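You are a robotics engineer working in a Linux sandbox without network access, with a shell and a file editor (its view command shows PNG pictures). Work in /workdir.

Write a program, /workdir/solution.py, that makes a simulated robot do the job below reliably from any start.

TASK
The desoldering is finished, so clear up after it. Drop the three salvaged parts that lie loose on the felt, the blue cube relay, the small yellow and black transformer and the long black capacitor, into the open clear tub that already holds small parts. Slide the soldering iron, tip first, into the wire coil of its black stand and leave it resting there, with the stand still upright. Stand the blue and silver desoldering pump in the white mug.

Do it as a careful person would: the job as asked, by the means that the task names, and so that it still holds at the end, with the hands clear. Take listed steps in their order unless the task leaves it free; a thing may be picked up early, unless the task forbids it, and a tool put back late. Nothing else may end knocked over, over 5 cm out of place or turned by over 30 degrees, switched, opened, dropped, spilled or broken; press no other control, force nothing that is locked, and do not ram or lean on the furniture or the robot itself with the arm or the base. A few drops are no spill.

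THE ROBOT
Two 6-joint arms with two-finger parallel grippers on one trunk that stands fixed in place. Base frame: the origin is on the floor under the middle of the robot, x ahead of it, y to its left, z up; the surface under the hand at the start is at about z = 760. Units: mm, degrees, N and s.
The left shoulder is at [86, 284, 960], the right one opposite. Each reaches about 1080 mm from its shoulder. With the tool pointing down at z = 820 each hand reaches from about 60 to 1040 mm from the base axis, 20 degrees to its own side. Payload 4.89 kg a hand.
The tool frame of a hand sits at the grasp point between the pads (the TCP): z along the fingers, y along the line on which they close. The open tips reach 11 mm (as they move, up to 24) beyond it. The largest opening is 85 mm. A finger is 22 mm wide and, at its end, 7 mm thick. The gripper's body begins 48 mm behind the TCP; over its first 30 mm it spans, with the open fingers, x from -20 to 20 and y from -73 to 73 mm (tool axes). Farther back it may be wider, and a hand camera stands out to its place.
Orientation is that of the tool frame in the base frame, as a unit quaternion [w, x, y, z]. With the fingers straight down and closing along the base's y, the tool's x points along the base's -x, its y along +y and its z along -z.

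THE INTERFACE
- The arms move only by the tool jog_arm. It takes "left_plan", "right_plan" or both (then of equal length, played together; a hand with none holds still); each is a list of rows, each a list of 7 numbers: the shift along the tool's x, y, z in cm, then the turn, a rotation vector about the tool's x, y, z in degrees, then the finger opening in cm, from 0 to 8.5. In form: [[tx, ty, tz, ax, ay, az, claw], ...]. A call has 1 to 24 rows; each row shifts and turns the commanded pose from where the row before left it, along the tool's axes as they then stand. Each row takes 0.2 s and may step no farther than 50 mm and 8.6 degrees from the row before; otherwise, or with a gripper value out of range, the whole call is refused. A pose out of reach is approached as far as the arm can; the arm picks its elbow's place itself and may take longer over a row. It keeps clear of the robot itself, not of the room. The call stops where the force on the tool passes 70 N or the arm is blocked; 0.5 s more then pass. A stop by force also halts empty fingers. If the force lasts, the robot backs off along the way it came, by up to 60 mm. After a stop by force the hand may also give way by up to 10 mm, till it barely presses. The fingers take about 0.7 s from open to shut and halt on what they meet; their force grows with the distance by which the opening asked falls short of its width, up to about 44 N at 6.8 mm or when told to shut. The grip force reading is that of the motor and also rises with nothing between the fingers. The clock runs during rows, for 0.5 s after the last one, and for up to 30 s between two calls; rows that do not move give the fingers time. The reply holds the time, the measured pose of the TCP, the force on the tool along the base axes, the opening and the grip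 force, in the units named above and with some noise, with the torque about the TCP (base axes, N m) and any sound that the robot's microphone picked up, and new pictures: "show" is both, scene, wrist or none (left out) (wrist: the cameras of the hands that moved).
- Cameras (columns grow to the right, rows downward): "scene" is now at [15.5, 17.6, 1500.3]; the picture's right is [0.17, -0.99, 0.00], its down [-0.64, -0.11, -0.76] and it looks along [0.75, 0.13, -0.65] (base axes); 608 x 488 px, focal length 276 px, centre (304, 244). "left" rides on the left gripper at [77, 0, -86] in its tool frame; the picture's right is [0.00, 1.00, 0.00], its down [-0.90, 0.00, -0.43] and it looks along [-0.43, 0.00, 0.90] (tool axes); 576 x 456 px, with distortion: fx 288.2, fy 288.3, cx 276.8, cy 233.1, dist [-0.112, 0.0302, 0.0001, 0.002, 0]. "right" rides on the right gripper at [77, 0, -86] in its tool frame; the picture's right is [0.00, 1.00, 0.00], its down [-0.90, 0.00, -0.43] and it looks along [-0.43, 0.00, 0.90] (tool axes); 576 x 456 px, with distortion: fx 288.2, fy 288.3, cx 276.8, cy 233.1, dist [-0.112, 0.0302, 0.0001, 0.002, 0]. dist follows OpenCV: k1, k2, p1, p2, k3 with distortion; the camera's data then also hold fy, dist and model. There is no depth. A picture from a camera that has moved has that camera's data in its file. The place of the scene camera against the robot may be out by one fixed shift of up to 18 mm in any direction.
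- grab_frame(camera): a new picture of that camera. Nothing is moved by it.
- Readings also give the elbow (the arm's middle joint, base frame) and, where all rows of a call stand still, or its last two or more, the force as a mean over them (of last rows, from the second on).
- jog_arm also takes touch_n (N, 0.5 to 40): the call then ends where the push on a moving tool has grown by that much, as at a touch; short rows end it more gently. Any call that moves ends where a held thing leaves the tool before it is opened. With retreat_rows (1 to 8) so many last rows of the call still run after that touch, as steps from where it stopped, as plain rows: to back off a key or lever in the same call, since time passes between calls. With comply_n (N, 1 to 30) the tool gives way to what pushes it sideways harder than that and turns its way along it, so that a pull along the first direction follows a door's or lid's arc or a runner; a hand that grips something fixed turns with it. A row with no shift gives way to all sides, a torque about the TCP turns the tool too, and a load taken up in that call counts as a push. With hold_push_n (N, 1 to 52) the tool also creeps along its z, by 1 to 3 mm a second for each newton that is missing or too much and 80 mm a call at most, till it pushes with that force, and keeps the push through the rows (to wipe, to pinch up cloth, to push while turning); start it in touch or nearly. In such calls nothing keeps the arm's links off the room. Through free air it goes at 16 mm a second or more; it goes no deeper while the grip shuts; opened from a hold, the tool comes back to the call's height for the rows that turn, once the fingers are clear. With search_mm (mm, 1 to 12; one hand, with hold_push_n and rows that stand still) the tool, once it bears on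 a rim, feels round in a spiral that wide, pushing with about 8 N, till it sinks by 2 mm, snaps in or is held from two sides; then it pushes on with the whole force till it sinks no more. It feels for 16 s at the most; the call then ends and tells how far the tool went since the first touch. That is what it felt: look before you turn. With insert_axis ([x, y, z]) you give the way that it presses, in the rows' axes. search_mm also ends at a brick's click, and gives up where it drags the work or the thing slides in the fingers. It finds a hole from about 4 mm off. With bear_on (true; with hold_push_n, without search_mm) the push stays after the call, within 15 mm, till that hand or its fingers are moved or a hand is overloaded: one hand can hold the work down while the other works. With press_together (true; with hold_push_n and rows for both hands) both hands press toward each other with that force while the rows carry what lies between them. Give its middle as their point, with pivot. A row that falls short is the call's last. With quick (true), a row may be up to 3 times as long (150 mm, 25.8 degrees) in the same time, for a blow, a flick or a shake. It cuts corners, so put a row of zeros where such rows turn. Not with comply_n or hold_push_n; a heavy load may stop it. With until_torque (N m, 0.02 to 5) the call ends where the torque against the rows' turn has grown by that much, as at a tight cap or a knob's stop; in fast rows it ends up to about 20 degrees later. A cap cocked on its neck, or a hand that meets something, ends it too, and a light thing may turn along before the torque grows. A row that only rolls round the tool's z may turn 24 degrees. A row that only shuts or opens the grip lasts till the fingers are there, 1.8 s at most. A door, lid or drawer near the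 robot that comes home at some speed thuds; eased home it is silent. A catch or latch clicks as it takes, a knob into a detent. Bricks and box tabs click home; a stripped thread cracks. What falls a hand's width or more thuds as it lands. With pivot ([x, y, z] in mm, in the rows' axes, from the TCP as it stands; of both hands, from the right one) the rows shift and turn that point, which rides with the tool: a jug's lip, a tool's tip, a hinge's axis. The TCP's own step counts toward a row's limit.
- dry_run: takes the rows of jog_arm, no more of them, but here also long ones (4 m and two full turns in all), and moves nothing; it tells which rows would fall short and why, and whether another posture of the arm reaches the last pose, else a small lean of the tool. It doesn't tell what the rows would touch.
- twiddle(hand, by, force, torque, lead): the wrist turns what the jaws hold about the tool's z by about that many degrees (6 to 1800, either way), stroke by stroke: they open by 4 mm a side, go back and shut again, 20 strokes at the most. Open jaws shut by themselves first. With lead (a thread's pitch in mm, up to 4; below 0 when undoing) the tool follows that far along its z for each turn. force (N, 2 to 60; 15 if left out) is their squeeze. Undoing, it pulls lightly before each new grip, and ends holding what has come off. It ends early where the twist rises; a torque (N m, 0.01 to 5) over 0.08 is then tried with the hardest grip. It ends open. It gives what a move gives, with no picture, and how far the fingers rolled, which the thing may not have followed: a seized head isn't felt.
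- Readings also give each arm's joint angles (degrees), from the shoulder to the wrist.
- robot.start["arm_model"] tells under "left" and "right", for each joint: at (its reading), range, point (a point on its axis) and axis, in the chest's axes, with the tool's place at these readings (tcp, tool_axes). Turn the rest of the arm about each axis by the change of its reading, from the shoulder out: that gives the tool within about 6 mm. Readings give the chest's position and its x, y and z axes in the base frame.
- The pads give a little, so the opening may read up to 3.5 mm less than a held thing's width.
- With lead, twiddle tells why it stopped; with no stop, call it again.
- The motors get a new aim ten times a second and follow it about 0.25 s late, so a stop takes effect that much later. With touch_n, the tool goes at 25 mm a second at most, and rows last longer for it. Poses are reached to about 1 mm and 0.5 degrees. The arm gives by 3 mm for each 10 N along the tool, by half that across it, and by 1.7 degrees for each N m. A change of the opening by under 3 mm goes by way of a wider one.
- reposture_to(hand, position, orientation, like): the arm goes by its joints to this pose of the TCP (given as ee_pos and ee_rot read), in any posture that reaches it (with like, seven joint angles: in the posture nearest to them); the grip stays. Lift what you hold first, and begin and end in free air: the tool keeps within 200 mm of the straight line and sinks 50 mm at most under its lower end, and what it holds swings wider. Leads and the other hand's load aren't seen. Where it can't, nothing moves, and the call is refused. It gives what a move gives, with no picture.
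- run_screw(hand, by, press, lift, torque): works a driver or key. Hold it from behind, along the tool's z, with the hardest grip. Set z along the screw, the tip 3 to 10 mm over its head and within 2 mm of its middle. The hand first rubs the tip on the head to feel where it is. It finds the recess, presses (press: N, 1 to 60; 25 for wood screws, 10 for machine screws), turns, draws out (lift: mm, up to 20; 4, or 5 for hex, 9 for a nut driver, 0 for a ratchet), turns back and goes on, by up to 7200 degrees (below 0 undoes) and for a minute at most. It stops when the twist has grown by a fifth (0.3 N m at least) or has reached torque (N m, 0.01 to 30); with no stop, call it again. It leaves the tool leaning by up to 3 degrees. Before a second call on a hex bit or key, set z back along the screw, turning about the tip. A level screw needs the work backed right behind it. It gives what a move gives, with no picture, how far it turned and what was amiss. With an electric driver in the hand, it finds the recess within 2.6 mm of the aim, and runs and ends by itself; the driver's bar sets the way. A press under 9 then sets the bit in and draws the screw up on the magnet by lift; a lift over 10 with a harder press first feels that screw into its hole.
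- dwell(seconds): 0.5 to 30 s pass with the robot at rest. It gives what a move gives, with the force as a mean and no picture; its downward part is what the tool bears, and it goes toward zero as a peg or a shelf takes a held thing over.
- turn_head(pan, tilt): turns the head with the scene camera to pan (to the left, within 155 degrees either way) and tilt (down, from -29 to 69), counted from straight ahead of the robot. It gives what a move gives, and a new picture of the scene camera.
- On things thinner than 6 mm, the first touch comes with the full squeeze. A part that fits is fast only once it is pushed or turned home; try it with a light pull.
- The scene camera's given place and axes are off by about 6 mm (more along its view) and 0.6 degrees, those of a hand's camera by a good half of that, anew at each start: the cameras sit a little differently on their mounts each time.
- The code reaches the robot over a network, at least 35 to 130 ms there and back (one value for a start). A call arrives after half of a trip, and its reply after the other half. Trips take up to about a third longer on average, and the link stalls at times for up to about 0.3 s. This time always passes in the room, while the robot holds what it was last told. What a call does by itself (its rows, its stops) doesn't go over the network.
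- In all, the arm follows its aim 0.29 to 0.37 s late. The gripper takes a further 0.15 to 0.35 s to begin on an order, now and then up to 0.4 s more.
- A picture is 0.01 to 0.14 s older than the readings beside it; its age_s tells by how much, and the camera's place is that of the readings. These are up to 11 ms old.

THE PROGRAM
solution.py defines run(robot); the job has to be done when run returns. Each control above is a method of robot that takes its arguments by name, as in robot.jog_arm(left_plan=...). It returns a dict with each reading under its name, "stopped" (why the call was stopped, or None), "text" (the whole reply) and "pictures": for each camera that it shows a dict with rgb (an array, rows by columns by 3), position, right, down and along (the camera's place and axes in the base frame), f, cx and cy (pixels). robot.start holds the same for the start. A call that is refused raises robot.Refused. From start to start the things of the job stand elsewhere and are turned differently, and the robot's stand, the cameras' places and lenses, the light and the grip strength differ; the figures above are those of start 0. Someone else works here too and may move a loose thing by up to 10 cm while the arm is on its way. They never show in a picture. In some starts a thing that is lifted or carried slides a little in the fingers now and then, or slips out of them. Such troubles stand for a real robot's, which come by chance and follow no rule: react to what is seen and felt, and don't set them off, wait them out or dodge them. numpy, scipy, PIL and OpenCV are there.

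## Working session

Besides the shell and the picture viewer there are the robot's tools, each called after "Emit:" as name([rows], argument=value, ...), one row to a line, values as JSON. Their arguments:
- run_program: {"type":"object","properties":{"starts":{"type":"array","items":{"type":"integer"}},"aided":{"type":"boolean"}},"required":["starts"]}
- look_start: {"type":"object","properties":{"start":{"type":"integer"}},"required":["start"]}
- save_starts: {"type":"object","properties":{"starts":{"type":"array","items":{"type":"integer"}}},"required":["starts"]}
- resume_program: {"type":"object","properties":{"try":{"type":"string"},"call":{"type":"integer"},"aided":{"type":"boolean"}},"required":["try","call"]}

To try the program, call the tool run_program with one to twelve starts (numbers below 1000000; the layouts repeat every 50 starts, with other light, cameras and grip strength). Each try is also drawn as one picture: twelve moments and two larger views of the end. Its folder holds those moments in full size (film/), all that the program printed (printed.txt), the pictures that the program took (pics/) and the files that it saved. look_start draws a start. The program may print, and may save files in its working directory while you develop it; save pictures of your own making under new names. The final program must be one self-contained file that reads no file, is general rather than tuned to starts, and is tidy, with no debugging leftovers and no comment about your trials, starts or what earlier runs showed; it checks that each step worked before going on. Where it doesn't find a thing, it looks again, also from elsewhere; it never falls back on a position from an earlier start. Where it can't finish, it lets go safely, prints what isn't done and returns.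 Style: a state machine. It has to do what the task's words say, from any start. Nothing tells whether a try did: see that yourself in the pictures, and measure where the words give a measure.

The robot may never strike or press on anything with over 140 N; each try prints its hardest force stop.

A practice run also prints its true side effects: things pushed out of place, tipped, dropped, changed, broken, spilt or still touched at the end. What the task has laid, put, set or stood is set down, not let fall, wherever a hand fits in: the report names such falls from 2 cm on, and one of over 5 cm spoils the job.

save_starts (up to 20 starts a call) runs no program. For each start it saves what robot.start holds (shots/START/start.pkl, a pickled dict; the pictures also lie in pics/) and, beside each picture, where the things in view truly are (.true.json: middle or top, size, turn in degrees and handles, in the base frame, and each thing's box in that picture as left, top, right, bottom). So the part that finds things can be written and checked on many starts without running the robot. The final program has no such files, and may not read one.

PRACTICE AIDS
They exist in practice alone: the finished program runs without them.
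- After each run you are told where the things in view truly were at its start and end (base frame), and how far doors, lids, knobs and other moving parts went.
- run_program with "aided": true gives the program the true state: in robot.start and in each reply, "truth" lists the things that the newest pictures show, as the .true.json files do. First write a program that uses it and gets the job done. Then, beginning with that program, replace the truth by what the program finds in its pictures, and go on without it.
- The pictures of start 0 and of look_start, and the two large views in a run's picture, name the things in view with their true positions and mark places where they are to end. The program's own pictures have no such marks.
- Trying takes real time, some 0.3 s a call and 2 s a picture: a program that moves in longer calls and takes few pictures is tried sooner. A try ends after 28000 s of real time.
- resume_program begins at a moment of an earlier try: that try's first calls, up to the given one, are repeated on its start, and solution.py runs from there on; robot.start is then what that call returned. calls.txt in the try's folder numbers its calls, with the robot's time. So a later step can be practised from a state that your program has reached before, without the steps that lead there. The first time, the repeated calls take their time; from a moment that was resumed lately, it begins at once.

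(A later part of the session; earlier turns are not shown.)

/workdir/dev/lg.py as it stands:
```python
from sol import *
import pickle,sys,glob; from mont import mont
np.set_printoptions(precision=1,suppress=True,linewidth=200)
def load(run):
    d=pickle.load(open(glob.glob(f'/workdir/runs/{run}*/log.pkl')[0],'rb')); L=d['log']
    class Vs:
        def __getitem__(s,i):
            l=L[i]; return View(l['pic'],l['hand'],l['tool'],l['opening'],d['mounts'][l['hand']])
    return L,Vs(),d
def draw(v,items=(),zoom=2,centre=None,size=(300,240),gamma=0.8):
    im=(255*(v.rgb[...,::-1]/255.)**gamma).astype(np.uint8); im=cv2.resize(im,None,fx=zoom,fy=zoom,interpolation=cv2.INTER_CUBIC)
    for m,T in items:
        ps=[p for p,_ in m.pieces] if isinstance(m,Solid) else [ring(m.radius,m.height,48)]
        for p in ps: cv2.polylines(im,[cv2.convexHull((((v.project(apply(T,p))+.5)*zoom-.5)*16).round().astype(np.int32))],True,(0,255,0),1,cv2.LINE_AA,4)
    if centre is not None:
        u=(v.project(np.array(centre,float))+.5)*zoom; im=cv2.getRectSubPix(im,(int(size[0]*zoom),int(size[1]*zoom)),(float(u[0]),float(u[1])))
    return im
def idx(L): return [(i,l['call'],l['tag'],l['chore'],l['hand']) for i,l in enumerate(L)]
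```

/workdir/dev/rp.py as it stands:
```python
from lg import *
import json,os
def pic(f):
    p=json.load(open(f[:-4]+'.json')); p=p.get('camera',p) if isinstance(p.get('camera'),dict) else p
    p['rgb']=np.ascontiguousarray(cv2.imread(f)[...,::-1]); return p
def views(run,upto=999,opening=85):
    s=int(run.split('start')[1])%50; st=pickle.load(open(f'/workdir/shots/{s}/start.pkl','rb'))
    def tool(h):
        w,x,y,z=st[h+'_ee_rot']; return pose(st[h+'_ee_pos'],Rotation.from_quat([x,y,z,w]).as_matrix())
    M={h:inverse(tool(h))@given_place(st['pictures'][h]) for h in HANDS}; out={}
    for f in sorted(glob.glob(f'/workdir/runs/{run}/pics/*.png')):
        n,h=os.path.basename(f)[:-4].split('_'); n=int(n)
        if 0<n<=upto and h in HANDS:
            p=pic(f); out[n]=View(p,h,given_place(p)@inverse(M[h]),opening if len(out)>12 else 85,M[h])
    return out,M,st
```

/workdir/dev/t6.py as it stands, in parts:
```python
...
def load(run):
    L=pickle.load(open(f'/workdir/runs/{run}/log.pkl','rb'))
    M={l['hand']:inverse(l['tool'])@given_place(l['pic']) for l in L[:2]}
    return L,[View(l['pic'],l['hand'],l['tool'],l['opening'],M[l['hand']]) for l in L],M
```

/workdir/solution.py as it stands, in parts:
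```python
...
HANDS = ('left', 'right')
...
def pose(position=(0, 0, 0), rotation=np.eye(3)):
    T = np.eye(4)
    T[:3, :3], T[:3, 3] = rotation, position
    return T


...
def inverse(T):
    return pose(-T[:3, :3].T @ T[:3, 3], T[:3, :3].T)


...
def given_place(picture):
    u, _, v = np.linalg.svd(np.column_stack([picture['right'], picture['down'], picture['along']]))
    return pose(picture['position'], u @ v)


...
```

View /workdir/view/a.png

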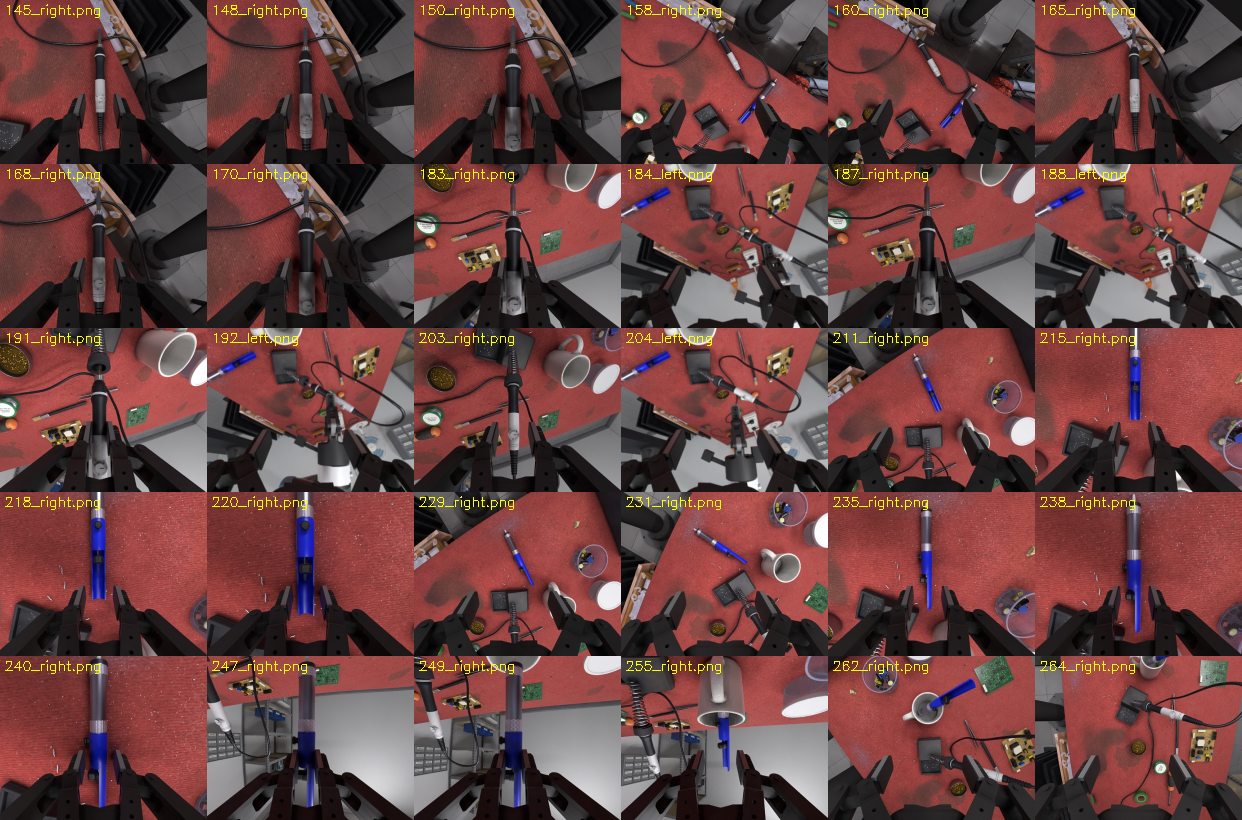

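```bash
cd /workdir/dev && python - <<'E'
from rp import *
out={}
for r in sorted(r for k in ('069','070','071','072') for r in glob.glob(f'/workdir/runs/{k}_*')):
    s=int(r[-3:]); st=pickle.load(open(f'/workdir/shots/{s%50}/start.pkl','rb')); n=0
    def tool(h):
        w,x,y,z=st[h+'_ee_rot']; return pose(st[h+'_ee_pos'],Rotation.from_quat([x,y,z,w]).as_matrix())
    M={h:inverse(tool(h))@given_place(st['pictures'][h]) for h in HANDS}
    for f in glob.glob(r+'/pics/*.json'):
        h=f[:-5].split('_')[-1]
        if h in HANDS:
            p=json.load(open(f)); p=p['camera'] if isinstance(p.get('camera'),dict) else p
            n+=(given_place(p)@inverse(M[h]))[2,3]<797
    out.setdefault(int(n),[]).append(s)
print('grasps per try:',{k:(v if len(v)<15 else len(v)) for k,v in out.items()})
E
cd /workdir; cmp solution.py runs/072_start549/solution.py && cmp solution.py runs/069_start500/solution.py && echo "file = the one tried"; grep -n "^import\|^from" solution.py; grep -n -i "open(\|pickle\|truth\|imwrite\|imread\|layout\|debug\|TODO" solution.py; grep -n "print(" solution.py; sed -n 1,12p solution.py; rm -rf __pycache__
```

```text
grasps per try: {5: 30, 6: [505, 511, 514, 526, 528, 534, 544, 545, 546], 7: [549]}
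file = the one tried
8:import collections
9:import copy
10:import itertools
12:import cv2
13:import numpy as np
14:from scipy import ndimage
15:from scipy.optimize import least_squares
16:from scipy.spatial.transform import Rotation
537:        self.probes = self.footprint(pieces[:plan])
549:    def footprint(self, pieces):
1462:                print(f'{state.__name__}: {trouble}')
1866:                print('Not done:', chore.text)
"""Clear up after desoldering: parts into the tub, iron into its stand, pump into the mug.

The hand cameras survey the bench and are calibrated on the felt's pattern. Each thing is found
by laying a model of its shape and colours over the pictures, and is looked at again just
before it is touched. A model of the arms keeps every move clear of what was seen. Units: mm,
degrees and N.
"""
import collections
import copy
import itertools

import cv2
```

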